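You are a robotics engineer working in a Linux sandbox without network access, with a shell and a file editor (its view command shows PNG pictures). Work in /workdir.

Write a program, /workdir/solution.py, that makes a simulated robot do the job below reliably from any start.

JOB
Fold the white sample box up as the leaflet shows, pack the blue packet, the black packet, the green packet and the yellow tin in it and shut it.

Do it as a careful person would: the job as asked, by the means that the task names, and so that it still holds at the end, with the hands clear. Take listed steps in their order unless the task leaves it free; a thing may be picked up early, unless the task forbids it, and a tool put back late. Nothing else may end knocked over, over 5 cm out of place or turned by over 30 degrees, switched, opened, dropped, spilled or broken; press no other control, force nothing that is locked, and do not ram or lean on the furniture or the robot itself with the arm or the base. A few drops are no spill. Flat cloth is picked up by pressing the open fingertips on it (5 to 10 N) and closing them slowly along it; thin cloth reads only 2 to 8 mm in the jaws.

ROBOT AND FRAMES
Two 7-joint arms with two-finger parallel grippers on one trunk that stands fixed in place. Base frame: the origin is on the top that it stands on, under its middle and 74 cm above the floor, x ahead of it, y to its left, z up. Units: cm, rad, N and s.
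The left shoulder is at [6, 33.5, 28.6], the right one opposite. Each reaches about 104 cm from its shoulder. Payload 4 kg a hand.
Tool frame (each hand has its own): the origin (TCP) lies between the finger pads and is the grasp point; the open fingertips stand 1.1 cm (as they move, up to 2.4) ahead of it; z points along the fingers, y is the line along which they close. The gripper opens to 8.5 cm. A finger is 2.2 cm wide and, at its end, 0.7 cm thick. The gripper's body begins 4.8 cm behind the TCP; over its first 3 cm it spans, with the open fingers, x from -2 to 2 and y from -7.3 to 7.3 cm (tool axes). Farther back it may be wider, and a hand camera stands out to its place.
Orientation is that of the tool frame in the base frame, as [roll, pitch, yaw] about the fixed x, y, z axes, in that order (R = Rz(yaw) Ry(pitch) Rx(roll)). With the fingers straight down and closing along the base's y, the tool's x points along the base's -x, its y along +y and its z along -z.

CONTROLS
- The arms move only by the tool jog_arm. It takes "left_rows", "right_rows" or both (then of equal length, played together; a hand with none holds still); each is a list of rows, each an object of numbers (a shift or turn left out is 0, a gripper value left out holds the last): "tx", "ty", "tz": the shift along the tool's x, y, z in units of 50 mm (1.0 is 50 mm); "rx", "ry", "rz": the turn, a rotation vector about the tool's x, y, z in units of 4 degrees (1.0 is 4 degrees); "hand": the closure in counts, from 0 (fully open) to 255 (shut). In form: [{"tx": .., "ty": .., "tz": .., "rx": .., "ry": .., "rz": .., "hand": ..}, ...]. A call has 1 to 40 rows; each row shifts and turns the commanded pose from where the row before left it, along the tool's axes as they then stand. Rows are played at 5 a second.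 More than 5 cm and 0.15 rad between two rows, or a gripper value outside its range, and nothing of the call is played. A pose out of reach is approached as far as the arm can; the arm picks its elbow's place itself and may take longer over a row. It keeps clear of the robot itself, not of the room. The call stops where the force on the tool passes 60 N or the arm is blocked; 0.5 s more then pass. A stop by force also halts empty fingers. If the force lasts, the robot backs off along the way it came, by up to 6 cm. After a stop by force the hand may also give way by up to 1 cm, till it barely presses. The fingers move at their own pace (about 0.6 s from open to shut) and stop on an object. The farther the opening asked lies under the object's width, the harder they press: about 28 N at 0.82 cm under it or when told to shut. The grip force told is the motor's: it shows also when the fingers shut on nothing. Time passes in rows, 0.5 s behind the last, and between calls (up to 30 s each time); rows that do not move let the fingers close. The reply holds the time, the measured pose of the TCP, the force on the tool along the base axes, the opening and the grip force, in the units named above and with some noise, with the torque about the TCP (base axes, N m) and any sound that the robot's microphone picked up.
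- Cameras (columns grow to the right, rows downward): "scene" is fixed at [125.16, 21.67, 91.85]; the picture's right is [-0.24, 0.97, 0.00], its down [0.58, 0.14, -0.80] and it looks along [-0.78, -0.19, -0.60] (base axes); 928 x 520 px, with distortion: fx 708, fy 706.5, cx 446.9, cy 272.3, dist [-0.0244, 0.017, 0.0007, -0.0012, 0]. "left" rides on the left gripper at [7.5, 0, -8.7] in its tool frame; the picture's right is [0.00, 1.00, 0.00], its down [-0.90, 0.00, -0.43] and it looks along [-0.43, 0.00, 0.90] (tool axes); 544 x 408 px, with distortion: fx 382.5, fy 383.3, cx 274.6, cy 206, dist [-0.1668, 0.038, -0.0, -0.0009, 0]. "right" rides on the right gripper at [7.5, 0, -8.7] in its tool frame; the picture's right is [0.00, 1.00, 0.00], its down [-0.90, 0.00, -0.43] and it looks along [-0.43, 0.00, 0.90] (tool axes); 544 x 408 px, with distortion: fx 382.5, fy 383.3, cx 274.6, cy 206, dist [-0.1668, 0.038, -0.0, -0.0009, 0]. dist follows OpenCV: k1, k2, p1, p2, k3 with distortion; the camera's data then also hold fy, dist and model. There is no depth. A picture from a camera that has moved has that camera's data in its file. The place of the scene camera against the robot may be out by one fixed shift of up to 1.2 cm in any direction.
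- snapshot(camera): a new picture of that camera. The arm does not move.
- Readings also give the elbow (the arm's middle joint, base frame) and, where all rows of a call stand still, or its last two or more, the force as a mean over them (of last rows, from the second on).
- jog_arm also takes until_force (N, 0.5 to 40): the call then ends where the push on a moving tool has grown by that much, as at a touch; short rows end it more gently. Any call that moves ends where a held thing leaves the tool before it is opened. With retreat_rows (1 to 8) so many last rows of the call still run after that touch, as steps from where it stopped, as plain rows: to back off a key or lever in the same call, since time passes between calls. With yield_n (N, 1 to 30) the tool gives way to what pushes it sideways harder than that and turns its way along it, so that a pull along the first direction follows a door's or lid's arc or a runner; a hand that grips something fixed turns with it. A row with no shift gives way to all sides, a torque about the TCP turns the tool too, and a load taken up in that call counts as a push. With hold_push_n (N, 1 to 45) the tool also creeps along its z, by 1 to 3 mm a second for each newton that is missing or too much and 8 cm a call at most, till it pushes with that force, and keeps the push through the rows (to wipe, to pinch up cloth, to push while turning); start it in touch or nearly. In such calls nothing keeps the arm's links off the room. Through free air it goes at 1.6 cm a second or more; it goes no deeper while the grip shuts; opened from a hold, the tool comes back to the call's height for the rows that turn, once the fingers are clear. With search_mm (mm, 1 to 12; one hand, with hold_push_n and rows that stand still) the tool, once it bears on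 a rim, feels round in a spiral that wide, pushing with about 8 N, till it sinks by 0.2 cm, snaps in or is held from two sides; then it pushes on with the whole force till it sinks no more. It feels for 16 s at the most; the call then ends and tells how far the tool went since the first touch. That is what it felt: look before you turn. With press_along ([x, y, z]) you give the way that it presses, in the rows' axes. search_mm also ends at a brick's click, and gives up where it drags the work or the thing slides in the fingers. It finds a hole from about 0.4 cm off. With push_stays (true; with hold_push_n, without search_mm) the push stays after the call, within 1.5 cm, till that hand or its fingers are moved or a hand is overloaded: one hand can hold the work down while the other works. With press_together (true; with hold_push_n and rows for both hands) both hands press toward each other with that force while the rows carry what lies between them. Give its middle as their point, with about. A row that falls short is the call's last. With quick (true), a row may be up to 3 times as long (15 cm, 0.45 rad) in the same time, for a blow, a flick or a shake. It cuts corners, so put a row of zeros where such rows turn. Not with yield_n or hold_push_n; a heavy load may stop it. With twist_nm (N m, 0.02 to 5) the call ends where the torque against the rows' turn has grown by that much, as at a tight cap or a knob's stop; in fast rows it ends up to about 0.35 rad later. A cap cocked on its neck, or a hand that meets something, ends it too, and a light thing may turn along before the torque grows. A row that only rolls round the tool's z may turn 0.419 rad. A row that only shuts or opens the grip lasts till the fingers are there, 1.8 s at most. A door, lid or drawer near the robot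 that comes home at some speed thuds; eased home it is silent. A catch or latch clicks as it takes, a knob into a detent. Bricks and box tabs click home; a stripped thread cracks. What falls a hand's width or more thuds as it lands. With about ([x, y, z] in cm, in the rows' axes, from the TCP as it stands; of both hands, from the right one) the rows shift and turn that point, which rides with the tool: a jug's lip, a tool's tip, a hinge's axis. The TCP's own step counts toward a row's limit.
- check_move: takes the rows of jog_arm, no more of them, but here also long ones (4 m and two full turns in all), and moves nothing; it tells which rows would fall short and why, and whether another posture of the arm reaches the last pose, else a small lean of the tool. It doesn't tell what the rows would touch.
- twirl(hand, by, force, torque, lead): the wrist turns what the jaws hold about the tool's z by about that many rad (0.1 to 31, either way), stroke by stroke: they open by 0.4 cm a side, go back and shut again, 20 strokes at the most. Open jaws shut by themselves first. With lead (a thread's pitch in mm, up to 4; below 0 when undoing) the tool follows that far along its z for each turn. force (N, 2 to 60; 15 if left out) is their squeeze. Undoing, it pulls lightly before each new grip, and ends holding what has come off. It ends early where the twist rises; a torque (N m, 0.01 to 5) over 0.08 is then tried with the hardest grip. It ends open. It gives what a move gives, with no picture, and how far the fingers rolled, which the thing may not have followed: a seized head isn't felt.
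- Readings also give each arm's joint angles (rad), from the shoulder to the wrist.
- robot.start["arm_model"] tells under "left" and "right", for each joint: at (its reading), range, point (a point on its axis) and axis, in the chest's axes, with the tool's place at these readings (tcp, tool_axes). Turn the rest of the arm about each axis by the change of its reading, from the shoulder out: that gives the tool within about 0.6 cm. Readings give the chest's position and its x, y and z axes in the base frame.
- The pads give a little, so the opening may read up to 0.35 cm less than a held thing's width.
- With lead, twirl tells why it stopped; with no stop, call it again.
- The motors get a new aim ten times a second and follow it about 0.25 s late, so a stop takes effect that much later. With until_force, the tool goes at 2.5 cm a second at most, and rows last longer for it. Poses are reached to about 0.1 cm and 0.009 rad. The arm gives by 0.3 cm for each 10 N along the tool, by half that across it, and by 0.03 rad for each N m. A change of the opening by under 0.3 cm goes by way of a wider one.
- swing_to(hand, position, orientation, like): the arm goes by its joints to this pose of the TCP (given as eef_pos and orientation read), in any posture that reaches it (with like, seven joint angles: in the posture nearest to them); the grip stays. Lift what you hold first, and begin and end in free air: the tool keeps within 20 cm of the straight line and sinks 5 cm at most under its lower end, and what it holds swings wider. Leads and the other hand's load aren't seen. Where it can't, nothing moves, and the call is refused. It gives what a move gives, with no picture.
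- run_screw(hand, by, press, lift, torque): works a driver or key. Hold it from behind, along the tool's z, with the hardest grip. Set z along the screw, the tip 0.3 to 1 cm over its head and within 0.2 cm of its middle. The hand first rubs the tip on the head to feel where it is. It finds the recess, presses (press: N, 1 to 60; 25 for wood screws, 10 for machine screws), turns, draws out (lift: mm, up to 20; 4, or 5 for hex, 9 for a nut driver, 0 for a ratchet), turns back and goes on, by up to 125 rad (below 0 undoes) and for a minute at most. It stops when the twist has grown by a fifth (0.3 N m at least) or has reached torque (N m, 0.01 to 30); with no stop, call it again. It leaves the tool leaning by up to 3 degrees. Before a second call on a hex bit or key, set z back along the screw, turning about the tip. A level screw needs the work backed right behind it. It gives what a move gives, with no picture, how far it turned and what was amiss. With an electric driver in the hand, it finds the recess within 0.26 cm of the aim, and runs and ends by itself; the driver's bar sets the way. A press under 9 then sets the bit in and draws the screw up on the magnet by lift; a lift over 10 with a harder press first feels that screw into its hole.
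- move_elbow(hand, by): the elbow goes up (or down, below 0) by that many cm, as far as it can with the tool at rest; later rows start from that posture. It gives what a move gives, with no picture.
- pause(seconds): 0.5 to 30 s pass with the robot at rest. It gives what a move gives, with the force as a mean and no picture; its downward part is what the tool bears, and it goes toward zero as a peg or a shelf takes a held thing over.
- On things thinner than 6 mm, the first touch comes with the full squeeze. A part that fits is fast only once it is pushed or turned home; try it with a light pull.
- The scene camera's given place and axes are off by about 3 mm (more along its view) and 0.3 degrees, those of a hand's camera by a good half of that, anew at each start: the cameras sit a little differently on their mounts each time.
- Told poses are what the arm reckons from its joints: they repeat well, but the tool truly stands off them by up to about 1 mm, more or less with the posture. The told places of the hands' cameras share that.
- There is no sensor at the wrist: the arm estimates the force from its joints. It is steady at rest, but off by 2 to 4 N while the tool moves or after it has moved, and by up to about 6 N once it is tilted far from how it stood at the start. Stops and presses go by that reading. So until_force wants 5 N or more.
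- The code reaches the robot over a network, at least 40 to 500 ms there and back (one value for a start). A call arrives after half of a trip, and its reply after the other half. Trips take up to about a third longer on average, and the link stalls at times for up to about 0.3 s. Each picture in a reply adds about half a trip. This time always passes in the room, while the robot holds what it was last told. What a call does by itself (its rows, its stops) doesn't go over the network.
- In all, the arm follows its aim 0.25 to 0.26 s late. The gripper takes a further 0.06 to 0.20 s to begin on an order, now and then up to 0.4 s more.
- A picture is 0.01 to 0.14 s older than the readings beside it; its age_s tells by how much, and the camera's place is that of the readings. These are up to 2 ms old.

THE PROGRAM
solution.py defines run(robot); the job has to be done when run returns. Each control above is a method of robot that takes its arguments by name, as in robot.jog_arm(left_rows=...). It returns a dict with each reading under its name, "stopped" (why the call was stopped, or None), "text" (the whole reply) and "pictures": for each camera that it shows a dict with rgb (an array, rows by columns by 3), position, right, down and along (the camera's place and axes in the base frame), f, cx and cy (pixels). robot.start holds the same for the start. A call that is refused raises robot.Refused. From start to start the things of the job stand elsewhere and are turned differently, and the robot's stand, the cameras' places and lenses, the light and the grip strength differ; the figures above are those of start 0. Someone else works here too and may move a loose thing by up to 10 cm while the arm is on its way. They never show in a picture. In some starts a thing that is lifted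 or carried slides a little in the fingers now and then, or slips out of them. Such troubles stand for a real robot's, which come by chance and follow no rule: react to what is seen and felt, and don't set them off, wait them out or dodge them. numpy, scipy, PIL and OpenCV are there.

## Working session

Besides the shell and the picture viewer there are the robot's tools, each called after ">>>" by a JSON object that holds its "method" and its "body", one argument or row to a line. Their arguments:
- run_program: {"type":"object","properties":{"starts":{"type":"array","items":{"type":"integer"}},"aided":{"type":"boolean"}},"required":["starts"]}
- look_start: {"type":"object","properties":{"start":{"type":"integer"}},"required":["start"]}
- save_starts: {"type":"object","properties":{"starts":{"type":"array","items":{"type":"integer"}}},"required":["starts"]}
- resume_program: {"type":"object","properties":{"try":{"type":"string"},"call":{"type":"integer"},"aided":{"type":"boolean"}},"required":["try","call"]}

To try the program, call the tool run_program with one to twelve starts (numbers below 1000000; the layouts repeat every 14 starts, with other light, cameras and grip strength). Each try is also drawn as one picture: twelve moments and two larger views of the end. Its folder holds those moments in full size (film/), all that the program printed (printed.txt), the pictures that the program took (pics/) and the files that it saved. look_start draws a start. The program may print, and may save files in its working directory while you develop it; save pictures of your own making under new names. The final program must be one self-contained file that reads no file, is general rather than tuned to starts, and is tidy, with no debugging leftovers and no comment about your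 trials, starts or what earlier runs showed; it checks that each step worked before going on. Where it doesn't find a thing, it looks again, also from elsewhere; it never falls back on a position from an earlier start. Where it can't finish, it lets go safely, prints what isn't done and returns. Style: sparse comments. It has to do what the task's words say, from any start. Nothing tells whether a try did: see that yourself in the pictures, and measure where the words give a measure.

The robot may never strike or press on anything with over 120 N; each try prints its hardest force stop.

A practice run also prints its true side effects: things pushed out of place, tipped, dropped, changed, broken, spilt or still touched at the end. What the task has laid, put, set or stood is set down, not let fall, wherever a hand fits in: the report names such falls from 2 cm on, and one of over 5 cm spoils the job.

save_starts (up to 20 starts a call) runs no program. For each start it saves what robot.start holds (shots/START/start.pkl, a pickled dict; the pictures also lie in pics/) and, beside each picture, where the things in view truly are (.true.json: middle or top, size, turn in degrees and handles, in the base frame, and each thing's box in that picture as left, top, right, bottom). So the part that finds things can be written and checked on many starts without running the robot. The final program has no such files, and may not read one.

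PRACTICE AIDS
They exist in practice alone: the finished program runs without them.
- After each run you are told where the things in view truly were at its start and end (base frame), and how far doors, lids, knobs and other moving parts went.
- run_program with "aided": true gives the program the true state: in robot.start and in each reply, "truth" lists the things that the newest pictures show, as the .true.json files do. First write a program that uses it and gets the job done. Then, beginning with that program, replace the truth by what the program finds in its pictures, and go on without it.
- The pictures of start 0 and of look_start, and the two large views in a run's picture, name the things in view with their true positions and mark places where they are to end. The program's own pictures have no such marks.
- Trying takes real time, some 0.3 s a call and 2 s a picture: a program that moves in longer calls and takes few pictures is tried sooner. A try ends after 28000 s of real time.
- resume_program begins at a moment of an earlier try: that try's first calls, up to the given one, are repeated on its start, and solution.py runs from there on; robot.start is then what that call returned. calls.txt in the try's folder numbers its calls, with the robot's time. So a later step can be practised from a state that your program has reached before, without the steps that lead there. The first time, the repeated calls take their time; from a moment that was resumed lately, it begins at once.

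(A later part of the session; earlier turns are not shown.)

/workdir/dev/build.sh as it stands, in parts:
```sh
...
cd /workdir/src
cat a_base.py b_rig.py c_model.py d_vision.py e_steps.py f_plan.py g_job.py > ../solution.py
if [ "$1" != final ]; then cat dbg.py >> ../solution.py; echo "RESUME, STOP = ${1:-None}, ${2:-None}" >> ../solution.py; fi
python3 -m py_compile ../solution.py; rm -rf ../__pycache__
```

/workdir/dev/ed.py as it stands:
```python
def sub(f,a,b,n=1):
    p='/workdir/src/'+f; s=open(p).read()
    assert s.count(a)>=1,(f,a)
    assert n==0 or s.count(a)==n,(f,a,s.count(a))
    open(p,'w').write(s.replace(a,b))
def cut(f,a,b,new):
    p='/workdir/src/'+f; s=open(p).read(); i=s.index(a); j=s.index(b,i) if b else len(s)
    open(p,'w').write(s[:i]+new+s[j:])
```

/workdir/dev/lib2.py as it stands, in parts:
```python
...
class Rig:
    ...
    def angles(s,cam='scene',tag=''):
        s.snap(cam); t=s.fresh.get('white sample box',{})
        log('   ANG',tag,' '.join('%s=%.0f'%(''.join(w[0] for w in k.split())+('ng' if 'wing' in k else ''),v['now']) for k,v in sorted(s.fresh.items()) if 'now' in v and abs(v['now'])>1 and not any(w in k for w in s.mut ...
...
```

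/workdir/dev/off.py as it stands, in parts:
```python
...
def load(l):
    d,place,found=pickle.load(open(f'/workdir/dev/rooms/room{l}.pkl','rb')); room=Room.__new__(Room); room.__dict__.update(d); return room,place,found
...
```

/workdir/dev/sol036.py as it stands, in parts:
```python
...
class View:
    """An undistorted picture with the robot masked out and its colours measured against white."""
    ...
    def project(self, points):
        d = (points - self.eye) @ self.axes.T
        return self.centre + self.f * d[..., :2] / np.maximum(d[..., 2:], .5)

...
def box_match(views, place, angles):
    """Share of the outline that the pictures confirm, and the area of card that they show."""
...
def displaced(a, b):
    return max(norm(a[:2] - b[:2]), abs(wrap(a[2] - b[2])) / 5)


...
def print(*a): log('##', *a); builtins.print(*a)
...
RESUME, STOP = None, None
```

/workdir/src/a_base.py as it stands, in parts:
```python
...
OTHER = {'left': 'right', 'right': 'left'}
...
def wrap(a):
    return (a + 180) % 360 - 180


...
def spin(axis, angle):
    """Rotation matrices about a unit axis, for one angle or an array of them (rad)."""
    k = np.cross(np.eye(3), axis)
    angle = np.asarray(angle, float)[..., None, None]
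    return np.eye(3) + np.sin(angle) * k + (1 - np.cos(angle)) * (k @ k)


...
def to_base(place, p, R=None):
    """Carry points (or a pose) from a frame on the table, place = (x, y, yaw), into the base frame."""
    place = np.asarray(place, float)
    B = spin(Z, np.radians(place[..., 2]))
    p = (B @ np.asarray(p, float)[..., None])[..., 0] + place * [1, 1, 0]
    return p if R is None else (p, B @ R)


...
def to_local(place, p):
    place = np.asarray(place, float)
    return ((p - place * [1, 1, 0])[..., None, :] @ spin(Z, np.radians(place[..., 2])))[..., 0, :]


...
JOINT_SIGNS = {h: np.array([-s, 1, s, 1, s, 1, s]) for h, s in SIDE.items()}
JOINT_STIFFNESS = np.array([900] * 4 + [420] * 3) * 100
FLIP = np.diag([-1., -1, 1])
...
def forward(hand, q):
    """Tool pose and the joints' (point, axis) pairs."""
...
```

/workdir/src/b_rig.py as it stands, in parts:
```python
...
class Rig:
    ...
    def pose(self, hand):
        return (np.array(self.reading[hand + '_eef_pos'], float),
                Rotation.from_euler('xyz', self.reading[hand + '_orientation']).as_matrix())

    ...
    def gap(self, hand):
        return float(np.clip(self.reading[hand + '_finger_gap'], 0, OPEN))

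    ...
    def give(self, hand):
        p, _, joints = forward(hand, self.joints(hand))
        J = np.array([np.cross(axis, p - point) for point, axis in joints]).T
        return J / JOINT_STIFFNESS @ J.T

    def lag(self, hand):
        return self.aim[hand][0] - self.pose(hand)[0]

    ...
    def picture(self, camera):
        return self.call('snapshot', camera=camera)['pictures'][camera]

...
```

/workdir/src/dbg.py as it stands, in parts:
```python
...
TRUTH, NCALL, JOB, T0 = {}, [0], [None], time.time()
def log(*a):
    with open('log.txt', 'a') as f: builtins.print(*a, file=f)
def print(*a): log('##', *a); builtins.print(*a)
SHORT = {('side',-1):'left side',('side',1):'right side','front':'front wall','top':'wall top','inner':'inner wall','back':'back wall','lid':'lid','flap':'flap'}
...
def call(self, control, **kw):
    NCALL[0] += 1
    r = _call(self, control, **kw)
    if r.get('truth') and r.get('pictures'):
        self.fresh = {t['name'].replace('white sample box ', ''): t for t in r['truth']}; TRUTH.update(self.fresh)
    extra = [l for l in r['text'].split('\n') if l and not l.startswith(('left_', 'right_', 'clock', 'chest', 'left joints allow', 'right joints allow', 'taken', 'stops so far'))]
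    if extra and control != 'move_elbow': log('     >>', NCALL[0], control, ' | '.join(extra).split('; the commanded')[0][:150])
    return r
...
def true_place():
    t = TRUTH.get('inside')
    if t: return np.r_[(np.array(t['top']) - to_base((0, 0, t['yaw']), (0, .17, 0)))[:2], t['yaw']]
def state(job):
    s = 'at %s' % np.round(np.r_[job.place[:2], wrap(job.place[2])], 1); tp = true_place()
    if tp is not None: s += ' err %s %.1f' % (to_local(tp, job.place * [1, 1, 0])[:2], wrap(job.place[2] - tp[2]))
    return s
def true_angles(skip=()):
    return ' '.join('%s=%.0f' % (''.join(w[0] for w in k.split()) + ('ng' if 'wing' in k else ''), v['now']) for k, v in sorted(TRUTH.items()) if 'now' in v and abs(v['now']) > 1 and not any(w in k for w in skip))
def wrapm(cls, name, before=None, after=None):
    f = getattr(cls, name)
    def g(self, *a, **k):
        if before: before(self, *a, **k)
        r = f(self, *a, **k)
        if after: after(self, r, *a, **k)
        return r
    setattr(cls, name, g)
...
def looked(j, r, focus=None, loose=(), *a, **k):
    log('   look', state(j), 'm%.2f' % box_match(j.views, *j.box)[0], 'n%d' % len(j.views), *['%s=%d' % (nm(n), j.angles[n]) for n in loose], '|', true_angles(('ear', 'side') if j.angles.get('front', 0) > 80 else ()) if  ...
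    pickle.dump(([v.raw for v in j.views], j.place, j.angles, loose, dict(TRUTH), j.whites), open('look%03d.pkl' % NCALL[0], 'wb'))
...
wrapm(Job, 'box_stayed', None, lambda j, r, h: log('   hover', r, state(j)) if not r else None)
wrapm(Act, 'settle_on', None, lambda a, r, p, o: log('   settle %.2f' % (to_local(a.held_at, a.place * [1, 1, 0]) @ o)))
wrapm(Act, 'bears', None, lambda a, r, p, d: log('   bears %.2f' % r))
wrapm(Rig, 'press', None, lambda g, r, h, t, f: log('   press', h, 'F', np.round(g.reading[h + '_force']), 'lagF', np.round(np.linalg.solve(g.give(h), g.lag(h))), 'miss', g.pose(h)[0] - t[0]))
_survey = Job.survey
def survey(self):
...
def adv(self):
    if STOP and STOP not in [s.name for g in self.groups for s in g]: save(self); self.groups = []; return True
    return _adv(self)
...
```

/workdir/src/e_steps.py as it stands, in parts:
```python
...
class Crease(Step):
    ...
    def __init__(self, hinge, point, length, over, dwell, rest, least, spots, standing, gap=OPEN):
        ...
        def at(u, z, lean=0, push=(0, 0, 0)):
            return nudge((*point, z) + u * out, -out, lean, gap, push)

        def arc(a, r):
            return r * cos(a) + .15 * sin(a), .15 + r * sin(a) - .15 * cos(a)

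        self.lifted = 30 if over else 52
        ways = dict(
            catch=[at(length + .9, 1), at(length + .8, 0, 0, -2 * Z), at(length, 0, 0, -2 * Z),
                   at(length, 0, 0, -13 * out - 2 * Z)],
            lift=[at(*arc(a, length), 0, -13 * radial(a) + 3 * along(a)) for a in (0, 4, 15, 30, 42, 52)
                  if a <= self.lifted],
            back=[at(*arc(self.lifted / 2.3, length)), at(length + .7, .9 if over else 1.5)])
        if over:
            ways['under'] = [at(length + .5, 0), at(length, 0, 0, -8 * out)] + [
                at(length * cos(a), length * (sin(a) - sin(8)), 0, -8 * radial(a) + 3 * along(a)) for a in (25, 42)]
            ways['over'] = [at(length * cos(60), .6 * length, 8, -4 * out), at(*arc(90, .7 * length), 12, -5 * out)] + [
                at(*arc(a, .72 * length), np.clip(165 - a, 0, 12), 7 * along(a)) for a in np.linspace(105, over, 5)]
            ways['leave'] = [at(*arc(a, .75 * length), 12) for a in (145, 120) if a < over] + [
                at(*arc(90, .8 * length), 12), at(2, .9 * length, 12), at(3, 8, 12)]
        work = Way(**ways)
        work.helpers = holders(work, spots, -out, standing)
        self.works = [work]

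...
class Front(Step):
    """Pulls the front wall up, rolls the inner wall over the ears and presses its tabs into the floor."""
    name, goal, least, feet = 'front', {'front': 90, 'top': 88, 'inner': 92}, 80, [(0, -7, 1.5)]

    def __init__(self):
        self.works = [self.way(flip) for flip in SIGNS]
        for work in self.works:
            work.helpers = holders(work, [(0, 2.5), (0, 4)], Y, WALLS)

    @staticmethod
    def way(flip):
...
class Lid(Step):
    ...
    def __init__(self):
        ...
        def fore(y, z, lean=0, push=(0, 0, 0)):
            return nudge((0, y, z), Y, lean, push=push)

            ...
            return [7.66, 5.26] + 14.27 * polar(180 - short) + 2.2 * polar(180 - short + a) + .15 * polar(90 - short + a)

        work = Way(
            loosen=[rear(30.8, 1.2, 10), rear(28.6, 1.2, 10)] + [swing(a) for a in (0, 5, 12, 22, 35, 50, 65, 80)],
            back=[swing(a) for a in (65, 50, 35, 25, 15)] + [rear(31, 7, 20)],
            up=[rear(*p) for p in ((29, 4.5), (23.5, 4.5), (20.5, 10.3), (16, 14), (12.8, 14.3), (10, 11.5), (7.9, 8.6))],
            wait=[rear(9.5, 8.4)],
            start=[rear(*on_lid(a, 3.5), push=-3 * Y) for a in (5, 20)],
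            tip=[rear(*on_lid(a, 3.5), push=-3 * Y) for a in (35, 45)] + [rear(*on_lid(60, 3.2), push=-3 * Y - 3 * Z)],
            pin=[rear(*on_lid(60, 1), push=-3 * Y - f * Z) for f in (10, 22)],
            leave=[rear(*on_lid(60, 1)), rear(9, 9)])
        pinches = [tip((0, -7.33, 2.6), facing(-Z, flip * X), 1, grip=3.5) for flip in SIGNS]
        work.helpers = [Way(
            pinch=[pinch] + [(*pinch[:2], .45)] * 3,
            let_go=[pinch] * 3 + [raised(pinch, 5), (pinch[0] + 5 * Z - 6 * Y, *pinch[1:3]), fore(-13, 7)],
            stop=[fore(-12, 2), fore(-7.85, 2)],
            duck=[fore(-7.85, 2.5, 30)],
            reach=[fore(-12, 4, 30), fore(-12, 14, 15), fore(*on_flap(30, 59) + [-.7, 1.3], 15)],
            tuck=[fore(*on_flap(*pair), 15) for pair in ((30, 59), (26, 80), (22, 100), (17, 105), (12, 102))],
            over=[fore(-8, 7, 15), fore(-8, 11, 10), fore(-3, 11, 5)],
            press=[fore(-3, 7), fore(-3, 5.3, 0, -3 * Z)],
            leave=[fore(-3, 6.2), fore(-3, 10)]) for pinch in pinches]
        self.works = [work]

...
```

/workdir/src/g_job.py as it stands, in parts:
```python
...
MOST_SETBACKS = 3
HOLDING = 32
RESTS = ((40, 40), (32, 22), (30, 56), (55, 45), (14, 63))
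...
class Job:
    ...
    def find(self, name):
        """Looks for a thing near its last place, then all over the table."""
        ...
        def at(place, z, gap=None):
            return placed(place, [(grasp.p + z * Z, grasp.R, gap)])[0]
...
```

>>> {"method": "run_program", "body": {
  "starts": [7]
}}

```text
start 7: the program ran to its end; ended at 168 s after 118 calls; force stops 0; side effects: none; picture: runs/037_start7/film.png
truly, at the start (base frame, cm): white sample box middle [52.2, 13.5, 0.2], turned 177.0 degrees; blue packet middle [45.0, 42.5, 1.0], turned 176.0 degrees; white sample box inside top [52.2, 13.3, 0.3], turned 177.0 degrees; black packet middle [42.9, 56.3, 0.9], turned 22.0 degrees; green packet middle [53.5, 51.1, 1.0], turned 156.0 degrees; yellow tin middle [61.8, 44.5, 0.9], turned -1.0 degrees; white sample box right back ear middle [40.5, 3.9, 0.2], turned to 0.0 degrees (shut 90.0, open 0.0); leaflet middle [16.5, -5.2, 13.3], turned 90.0 degrees; white sample box right lid wing middle [41.1, -6.2, 0.2], turned to 0.0 degrees (shut 90.0, open 0.0); white sample box right side middle [41.0, 14.0, 0.2], turned to -0.0 degrees (shut 90.0, open 0.0); white sample box back wall middle [51.7, 3.3, 0.2], turned to -0.0 degrees (shut 90.0, open 0.0); white sample box lid middle [51.2, -6.4, 0.2], turned to -0.0 degrees (shut 90.0, open 0.0); white sample box inner wall middle [53.0, 29.4, 0.2], turned to -0.0 degrees (shut 90.0, open 0.0); white sample box right front ear middle [41.5, 24.3, 0.2], turned to -0.0 degrees (shut 90.0, open 0.0); white sample box wall top middle [52.9, 26.6, 0.2], turned to -0.0 degrees (shut 90.0, open 0.0); white sample box lid flap middle [50.8, -15.6, 0.2], turned to 0.0 degrees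 (shut 90.0, open 0.0)
truly, at the end (base frame, cm): white sample box middle [53.0, 13.5, 0.2], turned 177.0 degrees; blue packet middle [45.0, 42.5, 1.0], turned 176.0 degrees; white sample box inside top [53.0, 13.3, 0.3], turned 177.0 degrees; black packet middle [42.9, 56.3, 0.9], turned 22.0 degrees; green packet middle [53.5, 51.1, 1.0], turned 156.0 degrees; yellow tin middle [61.8, 44.5, 0.9], turned -1.0 degrees; white sample box lid flap middle [51.5, -15.6, 0.2], turned to -0.0 degrees (shut 90.0, open 0.0); red suction cup middle [43.0, -34.0, 0.9], turned -90.0 degrees; white sample box right lid wing middle [41.9, -6.2, 0.2], turned to 0.8 degrees (shut 90.0, open 0.0); white sample box lid middle [52.0, -6.4, 0.2], turned to -0.0 degrees (shut 90.0, open 0.0); green seal ring middle [49.0, -43.0, 1.5], turned -90.0 degrees; seal rest middle [49.0, -43.0, 0.8], turned 90.0 degrees; white sample box left lid wing middle [62.1, -7.2, 0.2], turned to 0.4 degrees (shut 90.0, open 0.0); black nozzle holder middle [37.0, -43.0, 2.6], turned -90.0 degrees; white sample box back wall middle [52.5, 3.3, 0.2], turned to 0.0 degrees (shut 90.0, open 0.0); white sample box right back ear middle [41.3, 3.9, 0.2], turned to 0.5 degrees (shut 90.0, open 0.0)
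truly, parts that move: white sample box right back ear turns from 90 (shut) to 0 (open) degrees: 0 at the start, 0 to 0.5 on the way, 0.5 at the end; white sample box right lid wing turns from 90 (shut) to 0 (open) degrees: 0 at the start, 0 to 0.8 on the way, 0.8 at the end; white sample box right side turns from 90 (shut) to 0 (open) degrees: -0 at the start, -0 to 0.2 on the way, 0.2 at the end; white sample box back wall turns from 90 (shut) to 0 (open) degrees: -0 at the start, -0.2 to 0.1 on the way, 0 at the end; white sample box lid turns from 90 (shut) to 0 (open) degrees: -0 at the start, -0 to 0.3 on the way, -0 at the end; white sample box inner wall turns from 90 (shut) to 0 (open) degrees: -0 at the start, -0 to 0.8 on the way, 0.5 at the end; white sample box right front ear turns from 90 (shut) to 0 (open) degrees: -0 at the start, -0 to -0 on the way, 0 at the end; white sample box wall top turns from 90 (shut) to 0 (open) degrees: -0 at the start, -0.6 to -0 on the way, -0.5 at the end
```

View /workdir/runs/036_start10/film.png

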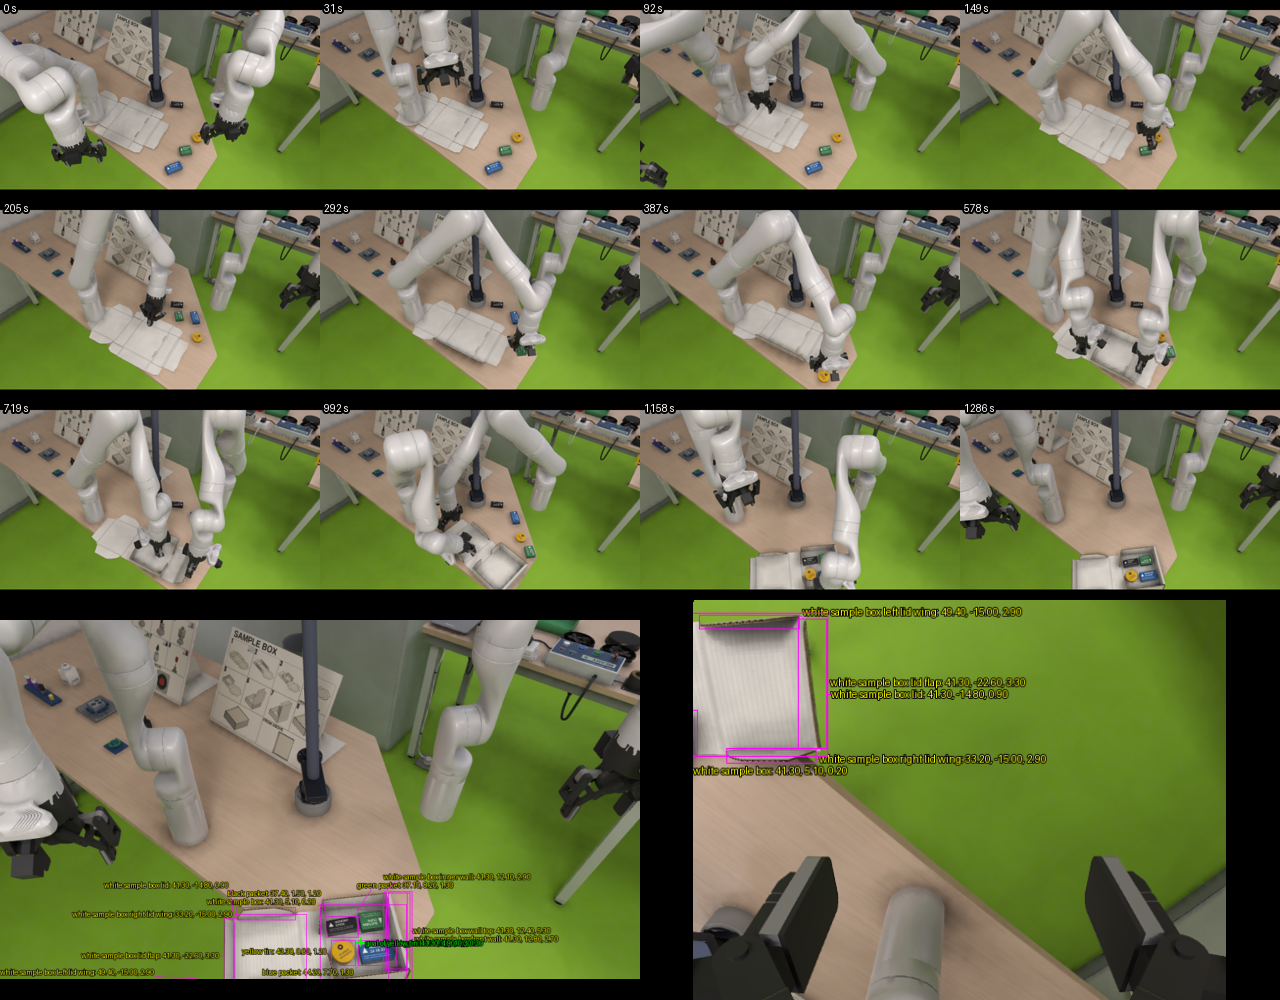

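```bash
cd /workdir/dev; cat > t5.py <<'EOF'
exec(open('../src/a_base.py').read())
import pickle; np.set_printoptions(precision=2,suppress=True,linewidth=170)
D=pickle.load(open('../runs/037_start7/D.pkl','rb'))
def give(h,q):
    p,_,j=forward(h,q); J=np.array([np.cross(a,p-pt) for pt,a in j]).T; return J/JOINT_STIFFNESS@J.T
for h,tag,aim,p,R,F,M,q,t in D:
    if tag=='free': F0=F; print(h,p,'gzz %.3f gxx %.3f gyy %.3f'%tuple(np.diag(give(h,q))[[2,0,1]]),'F0',F); continue
    if tag!='xy' or p[1]>25: print('   ',tag,'lag',aim-p,'F',np.round(F-F0),'model lag',-give(h,q)@(F-F0),'z %.2f'%p[2])
EOF
python3 t5.py | head -70
```

```text
left [30.   30.01  3.45] gzz 0.007 gxx 0.072 gyy 0.020 F0 [-0.4 -0.3 -0.3]
    z lag [-0.05  0.04 -0.01] F [ 0. -0.  3.] model lag [-0.03  0.01 -0.02] z 2.39
    z lag [-0.05  0.04 -0.31] F [-1. -0. 10.] model lag [-0.02  0.01 -0.06] z 2.39
    z lag [-0.04  0.04 -0.7 ] F [-2.  0. 22.] model lag [-0.07  0.02 -0.13] z 2.38
    z lag [-0.04  0.04 -1.1 ] F [-3.  0. 33.] model lag [-0.1   0.02 -0.2 ] z 2.38
    wait lag [-0.04  0.04 -1.1 ] F [-3.  0. 33.] model lag [-0.1   0.02 -0.2 ] z 2.38
    xy lag [ 0.3   0.04 -1.1 ] F [-6. -0. 34.] model lag [ 0.15  0.01 -0.17] z 2.38
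    xy lag [-0.39  0.04 -1.1 ] F [ 1. -1. 32.] model lag [-0.35  0.06 -0.22] z 2.38
    xy lag [-0.04  0.37 -1.1 ] F [ -3. -13.  32.] model lag [-0.13  0.27 -0.2 ] z 2.38
    xy lag [-0.04 -0.3  -1.1 ] F [-2.  8. 33.] model lag [-0.11 -0.14 -0.19] z 2.38
left [39.94 29.95  3.47] gzz 0.014 gxx 0.070 gyy 0.036 F0 [ 0.3 -0.2  2.2]
    z lag [ 0.03  0.03 -0.02] F [-1. -2. -2.] model lag [0.09 0.05 0.04] z 2.40
    z lag [ 0.04  0.03 -0.32] F [-3. -1.  6.] model lag [ 0.09  0.04 -0.04] z 2.40
    z lag [ 0.04  0.03 -0.71] F [-5. -1. 16.] model lag [ 0.06  0.04 -0.15] z 2.39
    z lag [ 0.04  0.03 -1.11] F [-6. -0. 26.] model lag [ 0.02  0.04 -0.26] z 2.39
    z lag [ 0.04  0.03 -1.51] F [-8. -0. 36.] model lag [-0.02  0.04 -0.37] z 2.39
    wait lag [ 0.04  0.03 -1.51] F [-8. -0. 36.] model lag [-0.01  0.04 -0.37] z 2.39
    xy lag [ 0.39  0.03 -1.51] F [-13.   1.  38.] model lag [ 0.32 -0.01 -0.31] z 2.39
    xy lag [-0.3   0.03 -1.51] F [-3. -0. 35.] model lag [-0.34  0.05 -0.43] z 2.39
    xy lag [ 0.04  0.36 -1.51] F [-8. -7. 36.] model lag [-0.03  0.28 -0.37] z 2.39
    xy lag [ 0.04 -0.31 -1.51] F [-8.  6. 36.] model lag [-0.03 -0.2  -0.36] z 2.39
left [51.88 13.03  3.51] gzz 0.032 gxx 0.064 gyy 0.068 F0 [-2.2 -0.4  0.1]
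    z lag [ 0.04  0.   -0.3 ] F [1. 0. 6.] model lag [-0.2   0.04 -0.21] z 2.68
    z lag [ 0.04  0.   -0.59] F [-0.  1. 11.] model lag [-0.25  0.05 -0.34] z 2.67
    z lag [ 0.04  0.   -0.97] F [-3.  2. 19.] model lag [-0.3   0.05 -0.53] z 2.65
    z lag [ 0.03  0.   -1.36] F [-5.  3. 27.] model lag [-0.32  0.08 -0.7 ] z 2.64
    z lag [ 0.03  0.01 -1.75] F [-7.  4. 34.] model lag [-0.36  0.08 -0.88] z 2.63
    wait lag [ 0.02  0.01 -1.75] F [-7.  4. 34.] model lag [-0.39  0.09 -0.89] z 2.63
left [59.92 28.    3.45] gzz 0.038 gxx 0.061 gyy 0.077 F0 [-1.  -0.9  0.1]
    z lag [-0.08 -0.03 -0.31] F [-1. -1.  6.] model lag [-0.09  0.11 -0.19] z 2.69
    z lag [-0.08 -0.02 -0.6 ] F [-3.  0. 11.] model lag [-0.1   0.03 -0.32] z 2.68
    z lag [-0.08 -0.02 -0.99] F [-6.  0. 18.] model lag [-0.14  0.03 -0.52] z 2.67
    z lag [-0.09 -0.02 -1.38] F [-8.  1. 24.] model lag [-0.15  0.02 -0.66] z 2.66
    z lag [-0.09 -0.02 -1.76] F [-11.   1.  31.] model lag [-0.18 -0.   -0.85] z 2.64
    wait lag [-0.1  -0.02 -1.76] F [-11.   1.  31.] model lag [-0.2  -0.01 -0.86] z 2.64
    xy lag [ 0.07  0.   -1.75] F [-11.   0.  32.] model lag [-0.23  0.07 -0.91] z 2.63
    xy lag [-0.6  -0.01 -1.76] F [-1. -1. 27.] model lag [-0.75  0.14 -1.03] z 2.64
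    xy lag [-0.26  0.33 -1.76] F [-5. -3. 28.] model lag [-0.5   0.34 -0.96] z 2.64
    xy lag [-0.27 -0.34 -1.76] F [-7.  5. 30.] model lag [-0.41 -0.3  -0.92] z 2.64
left [46.85 -0.06  3.73] gzz 0.031 gxx 0.040 gyy 0.088 F0 [ 0.  -1.5  0.5]
    z lag [-0.01  0.05 -0.32] F [-1.  2.  5.] model lag [-0.07 -0.08 -0.1 ] z 2.93
    z lag [-0.01  0.05 -0.59] F [-3.  4. 12.] model lag [-0.13 -0.11 -0.23] z 2.90
    z lag [-0.01  0.05 -0.98] F [-5.  5. 19.] model lag [-0.23 -0.11 -0.4 ] z 2.89
    z lag [-0.01  0.06 -1.35] F [-8.  6. 27.] model lag [-0.3  -0.08 -0.58] z 2.86
    z lag [-0.01  0.06 -1.75] F [-9.  8. 34.] model lag [-0.39 -0.06 -0.73] z 2.86
    wait lag [-0.01  0.06 -1.75] F [-9.  7. 34.] model lag [-0.39 -0.04 -0.74] z 2.86
right [ 36.11 -24.96   3.4 ] gzz 0.011 gxx 0.068 gyy 0.033 F0 [-0.1 -0.4  1.6]
    z lag [-0.1  -0.01 -0.02] F [ 0. -0.  2.] model lag [-0.06  0.01 -0.03] z 2.40
    z lag [-0.09 -0.01 -0.31] F [-0. -1.  9.] model lag [-0.1   0.01 -0.09] z 2.39
    z lag [-0.09  0.   -0.71] F [-2. -2. 20.] model lag [-0.16 -0.01 -0.2 ] z 2.39
    z lag [-0.09  0.   -1.11] F [-3. -2. 32.] model lag [-0.22 -0.05 -0.3 ] z 2.39
    wait lag [-0.09  0.   -1.1 ] F [-3. -2. 31.] model lag [-0.22 -0.05 -0.3 ] z 2.38
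right [51.88 -0.02  3.44] gzz 0.041 gxx 0.066 gyy 0.073 F0 [ 0.  -0.6  2. ]
    z lag [ 0.02  0.08 -0.28] F [-1. -2.  6.] model lag [-0.09  0.04 -0.18] z 2.66
    z lag [ 0.02  0.07 -0.57] F [-3. -3. 10.] model lag [-0.1   0.02 -0.31] z 2.65
    z lag [-0.01  0.05 -0.96] F [-5. -4. 17.] model lag [-0.12 -0.05 -0.51] z 2.64
    z lag [-0.02  0.04 -1.34] F [-7. -7. 24.] model lag [-0.18  0.02 -0.7 ] z 2.62
    z lag [-0.02  0.05 -1.73] F [-8. -8. 31.] model lag [-0.25 -0.03 -0.92] z 2.61
    wait lag [-0.03  0.04 -1.73] F [-8. -7. 30.] model lag [-0.26 -0.06 -0.93] z 2.61
right [49.94 12.95  3.44] gzz 0.052 gxx 0.072 gyy 0.074 F0 [ 0.3 -1.3  1. ]
    z lag [-0.01  0.04 -0.26] F [-3. -1.  6.] model lag [ 0.05 -0.15 -0.24] z 2.64
    z lag [-0.03  0.02 -0.55] F [-3. -2. 11.] model lag [-0.03 -0.19 -0.45] z 2.63
    z lag [-0.03  0.02 -0.94] F [-5. -4. 17.] model lag [-0.07 -0.22 -0.69] z 2.62
    z lag [-0.04  0.01 -1.33] F [-8. -6. 23.] model lag [-0.08 -0.24 -0.91] z 2.61
    z lag [-0.06 -0.01 -1.73] F [-10.  -7.  30.] model lag [-0.1  -0.34 -1.2 ] z 2.61
    wait lag [-0.07  0.01 -1.75] F [-9. -7. 30.] model lag [-0.15 -0.33 -1.23] z 2.63
right [ 46.19 -21.98   3.6 ] gzz 0.025 gxx 0.050 gyy 0.061 F0 [ 0.4 -0.2  1. ]
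    z lag [ 0.   -0.04  0.01] F [ 0. -1.  1.] model lag [-0.03  0.06 -0.03] z 2.60
    z lag [-0.01 -0.03 -0.28] F [-1. -2.  7.] model lag [-0.01  0.07 -0.16] z 2.59
    z lag [-0.02 -0.03 -0.68] F [-2. -2. 16.] model lag [ 0.03  0.07 -0.39] z 2.59
```

```bash
cd /workdir/dev; cat > t5.py <<'EOF'
exec(open('../src/a_base.py').read())
import pickle; np.set_printoptions(precision=4,suppress=True,linewidth=170)
from scipy.optimize import least_squares
D=pickle.load(open('../runs/037_start7/D.pkl','rb'))
S=[];k=-1
for h,tag,aim,p,R,F,M,q,t in D:
    if tag=='free': k+=1; continue
    if F[2]<8: continue
    pp,_,j=forward(h,q); J=np.array([np.cross(a,pp-pt) for pt,a in j]).T; Jt=np.array([np.cross(a,pp+2.3*R[:,2]-pt) for pt,a in j]).T
    S.append((k,J,Jt,R[:,2],aim-p,F))
def G(x,J,Jt,z,mode):
    z=z if mode==0 else Z
    return J*np.array([x[0]]*4+[x[1]]*3)/JOINT_STIFFNESS@Jt.T+x[2]*np.outer(z,z)+x[3]*(np.eye(3)-np.outer(z,z))
for mode in (0,1):
  for fix in (0,1):
    def res(x): 
        return np.concatenate([(-np.linalg.solve(G(x,J,J if fix else Jt,z,mode),lag)-F+x[4+3*k:7+3*k]) for k,J,Jt,z,lag,F in S]+[x[4:]*.7])
    r=least_squares(res,np.r_[1,1,.03,.01,np.zeros(27)],loss='soft_l1'); print(mode,fix,r.x[:4],np.sqrt(np.mean(r.fun**2)),abs(r.x[4:]).max())
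EOF
python3 t5.py
```

```text
0 0 [0.9473 0.6399 0.0298 0.0159] 0.7122658635722157 3.562986898653286
0 1 [0.9424 0.6791 0.0296 0.0169] 0.721152584432674 3.510818921500113
1 0 [0.8904 0.1334 0.0303 0.0279] 0.7914011649880747 3.6964608344850416
1 1 [0.8903 0.1661 0.0301 0.0283] 0.7938739139673439 3.615190012040205
```

```bash
cd /workdir; sed -n 65,130p dev/steps.py; grep -n "def comp\|def give\|def go" -A7 dev/lib2.py | head -40; for r in runs/02*_start7; do if grep -q "click" $r/log.txt; then echo $r; fi; done
```

```text
def roll(g,h,ys=1):
    out=-Y; o=np.array([0,-7.66,0])
    def P(u,z,t,gap=None,cmd=None,F=(0,0,0)):
        gap=gap or (.15-u)/cos(t); R=frame(down(-out,t),out*ys)
        return g.at(o+u*out+z*Z,R,gap,off=-R[:,1]*ys*gap/2,cmd=cmd,F=F)
    def show(tag): g.show(h,tag); g.angles()
    g.travel({h:P(8.5,7.3,22,4.3)},12)
    g.go(h,[P(5,8,22,4.3),P(2.5,8.7,22,4.3),P(0,8.8,22,4.3),P(-2,8.1,22,4.3),P(-3.2,6.7,22,4.3),P(-3.6,5.7,22)],.6)
    for w in(P(-3.4,4.6,22),P(-2.6,3.6,12),P(-1.6,3.2,3)):
        g.go(h,[w],.4); show('roll')
    g.go(h,[P(-1.6,3.2,3,cmd=0)]*3,.6); show('pinch')
    def S(t,z,gap,x=0):
        R=frame(-Z,out*ys); R=frame(-Z*cos(t)+R[:,0]*sin(t),out*ys)
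        return g.W(x,-7.66+max(gap,.95)/2-.15,z),g.B@R,gap
    g.go(h,[S(0,5.6,0),S(0,5.6,1.3),S(0,5.6,1.3),S(45,4.5,1.3)],.6); show('lean')
    for z in (3.4,2.9,2.4,2):
        g.go(h,[S(45,z,1.3)],.2); show('press')
    for gap in (1,1.3,.9,1.3):
        g.go(h,[S(45,z,gap)]*3,.2); show('gap')
    g.go(h,[S(45,z,3)]*3,.2); show('open')
    g.go(h,[S(45,5,4)],.6); g.lift(h,12); show('end'); g.snap(h)

def lidflaps(g,w,h):
    for sg in(-1,1):
        f=fold(g,w,(sg*8.19,21.3,0),sg*X,4.22,166,2,9,gap=4.5); H=g.at((-sg*4.5,20,.3),facing(down(sg*X,10),-sg*X),4.5)
        g.travel({h:(H[0]+Z,*H[1:]),w:next(f)},9); g.hold(h,H,30); g.show(h,'hold'); next(f); g.lift(h); g.box(); log('call',g.calls-1)
        if sg<0: g.travel({h:g.at((0,-5,12),facing(-Z,-Y),4.5),w:g.at((5,28,12),facing(-Z,Y),4.5)})
    f=fold(g,w,(0,27.04,0),Y,4.2,112,2,9); H=g.at((0,18,.3),facing(down(Y,20),-Y),0)
    g.travel({h:(H[0]+Z,*H[1:]),w:next(f)},9); g.hold(h,H,30); g.show(h,'hold'); next(f); g.lift(h); g.box(); log('call',g.calls-1)
def pack(g,h):
    spots={'blue packet':(-3.2,-2.4,3.6),'yellow tin':(-2.7,4.3,4.8),'green packet':(3.1,-3.3,4),'black packet':(3.4,3.4,3)}
    for k,(x,y,w) in spots.items():
        t=g.truth[k]; a=t['yaw'] if 'packet' in k else 90; d=np.array([cos(a),sin(a),0]); pass
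        R0=g.B@facing(-Z,-Y); d*=np.sign(d@R0[:,0]); R=facing(-Z,d); p=np.array(t['centre'])*[1,1,0]+(.5+tipz(w))*Z
        g.travel({h:(p+3*Z,R,w+2.5)},13); g.go(h,[(p,R)],1.5); g.go(h,[(p,R,w-1)]*4)
        T=g.at((x,y,.82),facing(-Z,-Y),w)
        g.travel({h:(T[0]+6*Z,T[1])},9.6); g.go(h,[(T[0]+Z,T[1])],1.5); g.go(h,[T[:2]],.4)
        g.go(h,[(*T[:2],w+.7)]*3); g.lift(h,12); g.snap(h)
    g.box(); log('call',g.calls-1)
    for k in spots: log(k,g.B.T@(g.truth[k]['centre']-g.c))

e2=lambda a:np.array([cos(a),sin(a)])
def lid_up(g,w,h):
    def P(y,z,t=0):
        R=facing(down(-Y,t),Y); return g.at((0,y,z),R,off=-1.1*R[:,0])
    def show(tag): g.show(w,tag); g.angles()
    H=g.at((0,-7.33,2.6),facing(-Z,-X),1,cmd=4)
    g.travel({h:(H[0]+4*Z,*H[1:]),w:P(30.5,1.2,10)},10); g.go(h,[H],1.5); g.go(h,[(*H[:2],0)]*4); g.show(h,'pinch')
    A=lambda a:P(*([7.66,.15]+5.11*e2(.7*a)+14.27*e2(a)+(1.3+a/80)*e2(a+68)+.15*e2(a-22)),10)
    g.go(w,[P(28.6,1.2,10)],.7)
    g.go(w,[A(a) for a in(0,5,12,22,35,50,65,80)],1.2); g.wait(2); show(80)
    g.go(w,[A(a) for a in(65,50,35,25,15)],1.2); g.go(w,[P(31,7,20)],1.2); show('rest')
    for way in([P(29,4.5,30),P(23.5,4.5,30)],[P(20.5,10.3,30)],[P(16,14,30),P(12.8,14.3,30)],[P(10,11.5,30)],[P(7.9,8.6,30)]):
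        g.go(w,way,1.2); show('up')
    g.wait(2); g.go(w,[P(9.5,8.4,30)],1); g.go(h,[(*H[:2],3)]*3); show('let go'); g.lift(h,10); log('call',g.calls-1)
def shut(g,w,h):
    def P(y,z,t=30,F=(0,0,0)):
        R=facing(down(-Y,t),Y); return g.at((0,y,z),R,off=-1.1*R[:,0],F=F)
    def Q(y,z,t=0,F=(0,0,0)):
        R=facing(down(Y,t),-Y); return g.at((0,y,z),R,off=-1.1*R[:,0],F=F)
    def show(tag,k=w): g.show(k,tag); g.angles()
    L=lambda th,s:[7.66,5.26]+s*e2(90+th)+.15*e2(th)
    g.travel({h:Q(-12,7)},9); g.go(h,[Q(-12,2),Q(-7.85,2)],1); show('stop',h)
    g.go(w,[P(*L(a,3.5),F=-3*Y) for a in(5,20)],.6); show(20)
    g.go(h,[Q(-7.85,2.5,30)],.6)
    g.go(w,[P(*L(a,3.5),F=-3*Y) for a in(35,45)],.6); show(45)
84:    def go(s,h,way,step=4,turn=.14,**kw): return s.play({h:way},step,turn,**kw)
85-    def route(s,h,tg,high):
86-        p0,R0=s.cmd[h]; p1,R1=tg[:2]; best=None
87-        sw=np.cross(R0[:,2],R1[:,2]); sw=sw*np.arccos(np.clip(R0[:,2]@R1[:,2],-1,1))/(np.linalg.norm(sw)+1e-9)
88-        tw=logm((rv(sw)@R0).T@R1)[2]
89-        a=np.r_[p0[:2],max(p0[2],high)]; b=np.r_[p1[:2],max(p1[2],high)]
90-        for t in(tw,tw-2*np.pi*np.sign(tw)):
91-            way=[(a+(b-a)*u,rv(sw*u)@R0@rv(Z*t*u)) for u in np.linspace(0,1,5)]; q=s.q(h)
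--
104:    def give(s,h):
105-        a,Q,P,A=s.kin[h].fk(s.q(h)); J=np.cross(A,a-P).T
106-        return J/np.array([900]*4+[420]*3)@J.T/100
107-    def at(s,pt,R,gap=8.5,off=(0,0,0),cmd=None,F=(0,0,0)):
108-        """pose that puts the fingertip point (+off, box axes) at pt; R in box axes"""
109-        return s.W(*(np.array(pt,float)-off-R[:,2]*tipz(gap))),s.B@R,gap if cmd is None else cmd,s.V(*F)
110-    def angles(s,cam='scene',tag=''):
111-        s.snap(cam); t=s.fresh.get('white sample box',{})
runs/024_start7
```

```bash
cd /workdir; grep -n "" runs/024_start7/log.txt | cut -c1-150 | head -40; diff <(sed -n '/^def roll/,/^def /p' runs/024_start7/solution.py) <(sed -n '/^def roll/,/^def /p' dev/steps.py)
```

```text
1:.3 l t 227.2 p [-0.08 -7.25  2.88] err [ 0.03  0.05 -0.58] F [ 5. -1. 31.] gap 0.99
2:   ANG  fw=89.9 iw=108.1 lbe=85.9 ls=88.4 rbe=86.1 rs=88.4 wt=72.0 | [51.5, 13.2, 0.2] 177.0 0
3:0 l t 228.6 p [-0.09 -7.25  2.86] err [ 0.04  0.05 -0.56] F [ 4. -1. 30.] gap 0.99
4:   ANG  fw=89.8 iw=105.6 lbe=85.9 ls=88.6 rbe=86.1 rs=88.6 wt=74.7 | [51.5, 13.2, 0.2] 177.0 0
5:0.9 l t 229.7 p [-0.1  -7.25  2.84] err [ 0.05  0.04 -0.84] F [ 5. -3. 39.] gap 0.99
6:   ANG  fw=89.7 iw=102.8 lbe=85.9 ls=88.7 rbe=86.1 rs=88.7 wt=77.6 | [51.5, 13.2, 0.2] 177.0 0
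7:   >> heard: click, click
8:1.2 l t 230.9 p [-0.12 -7.25  2.8 ] err [ 0.07  0.04 -1.1 ] F [ 8. -2. 41.] gap 0.99
9:   ANG  fw=89.6 iw=99.9 lbe=85.9 ls=88.7 rbe=86.1 rs=88.7 wt=80.5 | [51.5, 13.2, 0.2] 177.0 0
10:1.5 l t 232.0 p [-0.13 -7.22  2.79] err [ 0.08  0.01 -1.39] F [10. -2. 50.] gap 0.99
11:   ANG  fw=89.6 iw=97.7 lbe=85.9 ls=88.8 rbe=86.1 rs=88.8 wt=82.8 | [51.5, 13.2, 0.2] 177.0 0
12:-0.5 l t 233.4 p [-0.15 -7.24  2.77] err [ 0.1  -0.46 -1.37] F [ 8.  3. 47.] gap 0.99
13:   ANG  fw=89.5 iw=95.1 lbe=85.9 ls=88.9 rbe=86.1 rs=88.9 wt=85.4 | [51.5, 13.2, 0.2] 177.0 0
14:0.5 l t 235.1 p [-0.17 -7.2   2.77] err [ 0.12  0.5  -1.37] F [10. -9. 46.] gap 0.99
15:   ANG  fw=89.9 iw=94.0 lbe=85.9 ls=89.0 rbe=86.1 rs=89.0 wt=86.5 | [51.6, 13.2, 0.2] 177.0 0
16:0 l t 236.5 p [-0.2  -7.24  2.78] err [ 0.15  0.04 -1.38] F [ 5. -3. 46.] gap 0.99
17:   ANG  fw=89.7 iw=92.8 lbe=85.9 ls=89.1 rbe=86.1 rs=89.1 wt=87.7 | [51.6, 13.2, 0.2] 177.0 0
18:1.3 l t 238.7 p [-0.21 -7.22  2.86] err [ 0.16  0.02 -1.46] F [3. 2. 6.] gap 1.28
19:   ANG  fw=89.4 iw=92.8 lbe=85.9 ls=89.1 rbe=86.1 rs=89.1 wt=86.4 | [51.6, 13.1, 0.2] 177.0 0
20:3 l t 240.9 p [-0.21 -7.22  2.89] err [ 0.16  0.02 -1.49] F [1. 2. 2.] gap 2.94
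21:   ANG  fw=89.4 iw=92.8 lbe=85.9 ls=89.1 rbe=86.1 rs=89.1 wt=86.4 | [51.6, 13.1, 0.2] 177.0 0
22:end l t 243.2 p [ 0.14 -7.12 11.2 ] err [-0.19 -0.06  0.8 ] F [-1.  2. -2.] gap 2.94
23:   ANG  fw=89.4 iw=92.8 lbe=85.9 ls=89.1 rbe=86.1 rs=89.1 wt=86.4 | [51.6, 13.1, 0.2] 177.0 0
22c22,23
< def run(robot):
---
> 
> def lidflaps(g,w,h):
```

```bash
cd /workdir; sed -n '/^def run/,$p' runs/024_start7/solution.py; for r in 022 023; do echo $r; sed -n '/^def run/,$p' runs/${r}_start7/solution.py | head -8; tail -32 runs/${r}_start7/log.txt | cut -c1-130 | sed 's/lbe=[0-9.]* //; s/rbe=[0-9.]* //' | paste - - | cut -c1-200; done
```

```text
def run(robot):
    g=Rig(robot); g.snap('scene'); g.box(); h='left'; p,R=g.cmd[h]
    def show(tag): g.show(h,tag); g.angles()
    g.go(h,[(p-.6*Z,R,.3)]*3,.2); show('.3')
    g.go(h,[(p-.6*Z,R,0)]*3,.2); show('0')
    for z in (.9,1.2,1.5):
        g.go(h,[(p-z*Z,R)],.2); show(z)
    for y in (-.5,.5,0):
        g.go(h,[(p-z*Z+g.V(0,y,0),R)],.2); show(y)
    for gap in (1.3,3):
        g.go(h,[(p-z*Z,R,gap)]*3); show(gap)
    g.go(h,[(p+2*Z,R,3)]); g.lift(h,12); show('end'); g.snap(h)
022
def run(robot):
    g=Rig(robot); g.snap('scene'); g.box(); h='left'; p,R=g.cmd[h]
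    def show(tag): g.show(h,tag); g.angles()
    for z in (.3,.6,.9,1.2,1.5):
        g.go(h,[(p-z*Z,R)],.2); show(z)
    for gap in (1.3,3):
        g.go(h,[(p-z*Z,R,gap)]*3); show(gap)
    g.go(h,[(p+2*Z,R,3)]); g.lift(h,12); show('end'); g.snap(h)
0.3 l t 226.4 p [-0.06 -7.21  2.9 ] err [ 0.01  0.01 -0.3 ] F [ 3.  1. 23.] gap 1.09	   ANG  fw=90 iw=109 ls=88 rs=88 wt=70 | [51.5, 13.2, 0.2] 177.0 0
0.6 l t 227.6 p [-0.07 -7.21  2.89] err [ 0.02  0.01 -0.59] F [ 3. -1. 31.] gap 1.09	   ANG  fw=90 iw=109 ls=88 rs=88 wt=70 | [51.5, 13.2, 0.2] 177.0 0
0.9 l t 228.7 p [-0.07 -7.21  2.88] err [ 0.02  0.01 -0.88] F [ 4. -3. 36.] gap 1.09	   ANG  fw=90 iw=109 ls=88 rs=88 wt=70 | [51.5, 13.2, 0.2] 177.0 0
1.2 l t 229.9 p [-0.08 -7.21  2.86] err [ 0.03  0.01 -1.16] F [ 4. -3. 43.] gap 1.02	   ANG  fw=90 iw=109 ls=88 rs=88 wt=70 | [51.5, 13.2, 0.2] 177.0 0
1.5 l t 231.0 p [-0.05 -7.19  2.85] err [ 0.   -0.01 -1.45] F [ 6. -3. 50.] gap 1.02	   ANG  fw=90 iw=109 ls=88 rs=88 wt=70 | [51.6, 13.2, 0.2] 177.0 0
1.3 l t 233.4 p [ 0.04 -7.21  2.91] err [-0.09  0.01 -1.51] F [0. 2. 1.] gap 1.31	   ANG  fw=90 iw=110 ls=88 rs=88 wt=67 | [51.5, 13.2, 0.2] 177.0 0
3 l t 235.2 p [ 0.04 -7.26  2.92] err [-0.09  0.06 -1.52] F [1. 2. 3.] gap 3.04	   ANG  fw=90 iw=104 ls=88 rs=88 wt=64 | [51.5, 13.2, 0.2] 177.0 0
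end l t 237.7 p [ 0.28 -7.15 11.22] err [-0.25 -0.    0.78] F [ 1.  0. -1.] gap 3.01	   ANG  fw=52 iw=71 lfe=87 ls=80 rfe=86 rs=81 wt=37 | [51.5, 14.2, 0.2] 178.0 0
023
def run(robot):
    g=Rig(robot); g.snap('scene'); g.box(); h='left'; p,R=g.cmd[h]
    g.snap('right'); 
    for k,v in g.fresh.items():
        if 'wall' in k: log(k,v)
    g.lift('right',5); g.go('right',[g.at((0,-1,1),facing(down(-Y,12),Y),0)],1); g.snap('right'); g.snap('left')
    g.go(h,[(p,R,1.3)]*3); g.snap('right')
    g.go(h,[(p,R,3)]*3); g.snap('right')
inner wall {'name': 'white sample box inner wall', 'centre': [51.9, 20.2, 3.0], 'handles': [[51.9, 20.1, 1.3]], 'moves': 'turns', 	front wall {'name': 'white sample box front wall', 'centre': [51.9, 2
wall top {'name': 'white sample box wall top', 'centre': [51.9, 20.6, 5.4], 'moves': 'turns', 'axis': [1.0, -0.05, 0.0], 'pivot': 	back wall {'name': 'white sample box back wall', 'centre': [51.0, 3.0
```

```bash
cd /workdir/src; cat > e.py <<'EOF'
exec(open('../dev/ed.py').read())
sub('a_base.py', "np.array([900] * 4 + [420] * 3) * 100", "np.array([950] * 4 + [620] * 3) * 100\nTOOL_GIVE = np.array([.017, .017, .03])")
sub('b_rig.py', """        p, _, joints = forward(hand, self.joints(hand))""", '''        """The tool's compliance matrix, cm per N."""
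        p, R, joints = forward(hand, self.joints(hand))''')
sub('b_rig.py', "return J / JOINT_STIFFNESS @ J.T", "return J / JOINT_STIFFNESS @ J.T + R * TOOL_GIVE @ R.T")
sub('e_steps.py', """at(length + .8, 0, 0, -2 * Z), at(length, 0, 0, -2 * Z),
                   at(length, 0, 0, -13 * out - 2 * Z)],""", """at(length + .8, 0, 0, -Z), at(length, 0, 0, -Z),
                   at(length, 0, 0, -12 * out - Z)],""")
sub('e_steps.py', "-13 * radial(a) + 3 * along(a)", "-12 * radial(a) + 2 * along(a)")
sub('e_steps.py', "at(length, 0, 0, -8 * out)", "at(length, 0, 0, -7 * out)")
sub('e_steps.py', "-8 * radial(a) + 3 * along(a)", "-7 * radial(a) + 2 * along(a)")
sub('e_steps.py', "7 * along(a))", "5.5 * along(a))")
sub('e_steps.py', "push=-3 * Y - 3 * Z", "push=-3 * Y - 2 * Z")
sub('e_steps.py', "for f in (10, 22)", "for f in (6, 13)")
sub('e_steps.py', "fore(-3, 5.3, 0, -3 * Z)", "fore(-3, 5.3, 0, -2 * Z)")
sub('e_steps.py', "{'front': 90, 'top': 88, 'inner': 92}", "{'front': 90, 'top': 80, 'inner': 100, ('side', -1): 89, ('side', 1): 89}")
sub('f_plan.py', "-18 * Z", "-14 * Z")
sub('g_job.py', "HOLDING = 32", "HOLDING = 28")
cut('dbg.py', "wrapm(Rig, 'press'", "_survey = Job.survey", '''wrapm(Rig, 'press', None, lambda g, r, h, t, f: log('   press', h, 'F', np.round(g.reading[h + '_force']), 'miss', g.pose(h)[0] - t[0]) if VERBOSE or abs(g.reading[h + '_force'][2] - f) > 6 else 0)
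SHOTS = []
def verbose(act, hand):
    if not VERBOSE: return
    g = act.rig; p = to_local(act.place, g.pose(hand)[0]); B = spin(Z, np.radians(act.place[2]))
    s = '%s p %s lag %s F %s gap %.2f' % (hand[0], p, g.lag(hand) @ B, np.round(g.reading[hand + '_force'] @ B), g.gap(hand))
    line = traceback.extract_stack()[-4].line
    pic = g.picture('scene'); v = View('scene', pic, {}); u = v.project(to_base(act.place, (0, VERBOSE[0], 5))).astype(int)
    im = cv2.getRectSubPix(np.asarray(pic['rgb']), (300, 225), (float(u[0]), float(u[1])))
    tag = line[line.find('['):].replace("'", '').split(',')[0] if '[' in line else line[4:14]
    SHOTS.append(cv2.putText(im.copy(), tag, (3, 14), 0, .5, (255, 0, 0), 1))
    cv2.imwrite('shots%d.png' % ((len(SHOTS) - 1) // 16), np.vstack([np.hstack((SHOTS[(len(SHOTS) - 1) // 16 * 16:] + [0 * im] * 16)[i:i + 4]) for i in range(0, 16, 4)])[..., ::-1])
    tp = true_place()
    log('     ', NCALL[0], tag, s, '|', true_angles(VERBOSE[1]), '|', to_local(act.place, tp * [1, 1, 0])[:2], '%.0f' % wrap(tp[2] - act.place[2]))
wrapm(Act, 'work', None, lambda a, r, *k: verbose(a, a.worker))
wrapm(Act, 'help', None, lambda a, r, *k: verbose(a, OTHER[a.worker]))
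''')
sub('dbg.py', """    if extra and control != 'move_elbow':""", """    if extra and control != 'move_elbow' and (VERBOSE or 'left the tool' not in extra[0]):""")
sub('dbg.py', """    log('   look', state(j),""", """    if loose or VERBOSE or box_match(j.views, *j.box)[0] < .9: log('   look', state(j),""")
sub('dbg.py', """true_angles(('ear', 'side') if j.angles.get('front', 0) > 80 else ())""", """true_angles(('ear', 'side') if 'front' in j.angles or 'inner' in j.angles else ())""")
sub('dbg.py', """wrapm(Act, 'settle_on', None, lambda a, r, p, o: log('   settle %.2f' % (to_local(a.held_at, a.place * [1, 1, 0]) @ o)))
wrapm(Act, 'bears', None, lambda a, r, p, d: log('   bears %.2f' % r))""", """wrapm(Act, 'bears', None, lambda a, r, p, d: log('   settle %.2f bears %.2f' % (displaced(a.held_at, a.place), r)))""")
sub('dbg.py', "def print(*a): log('##', *a); builtins.print(*a)", "def print(*a): log('##', ' '.join(map(str, a))[:110])")
sub('dbg.py', "if STOP and STOP not in [s.name for g in self.groups for s in g]:", "if STOP and STOP not in [s.name for g in self.groups for s in g] or VERBOSE and self.planner.doubts.total() >= VERBOSE[2]:")
EOF
python3 e.py; sed -i 's/echo "RESUME, STOP = ${1:-None}, ${2:-None}"/echo "RESUME, STOP, VERBOSE = ${1:-None}, ${2:-None}, ${3:-None}"/' ../dev/build.sh; sh ../dev/build.sh "'/workdir/runs/036_start7/state203.pkl'" "'front'" "(-8,('ear','side'),1)"; tail -1 ../solution.py
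```

```text
RESUME, STOP, VERBOSE = '/workdir/runs/036_start7/state203.pkl', 'front', (-8,('ear','side'),1)
```

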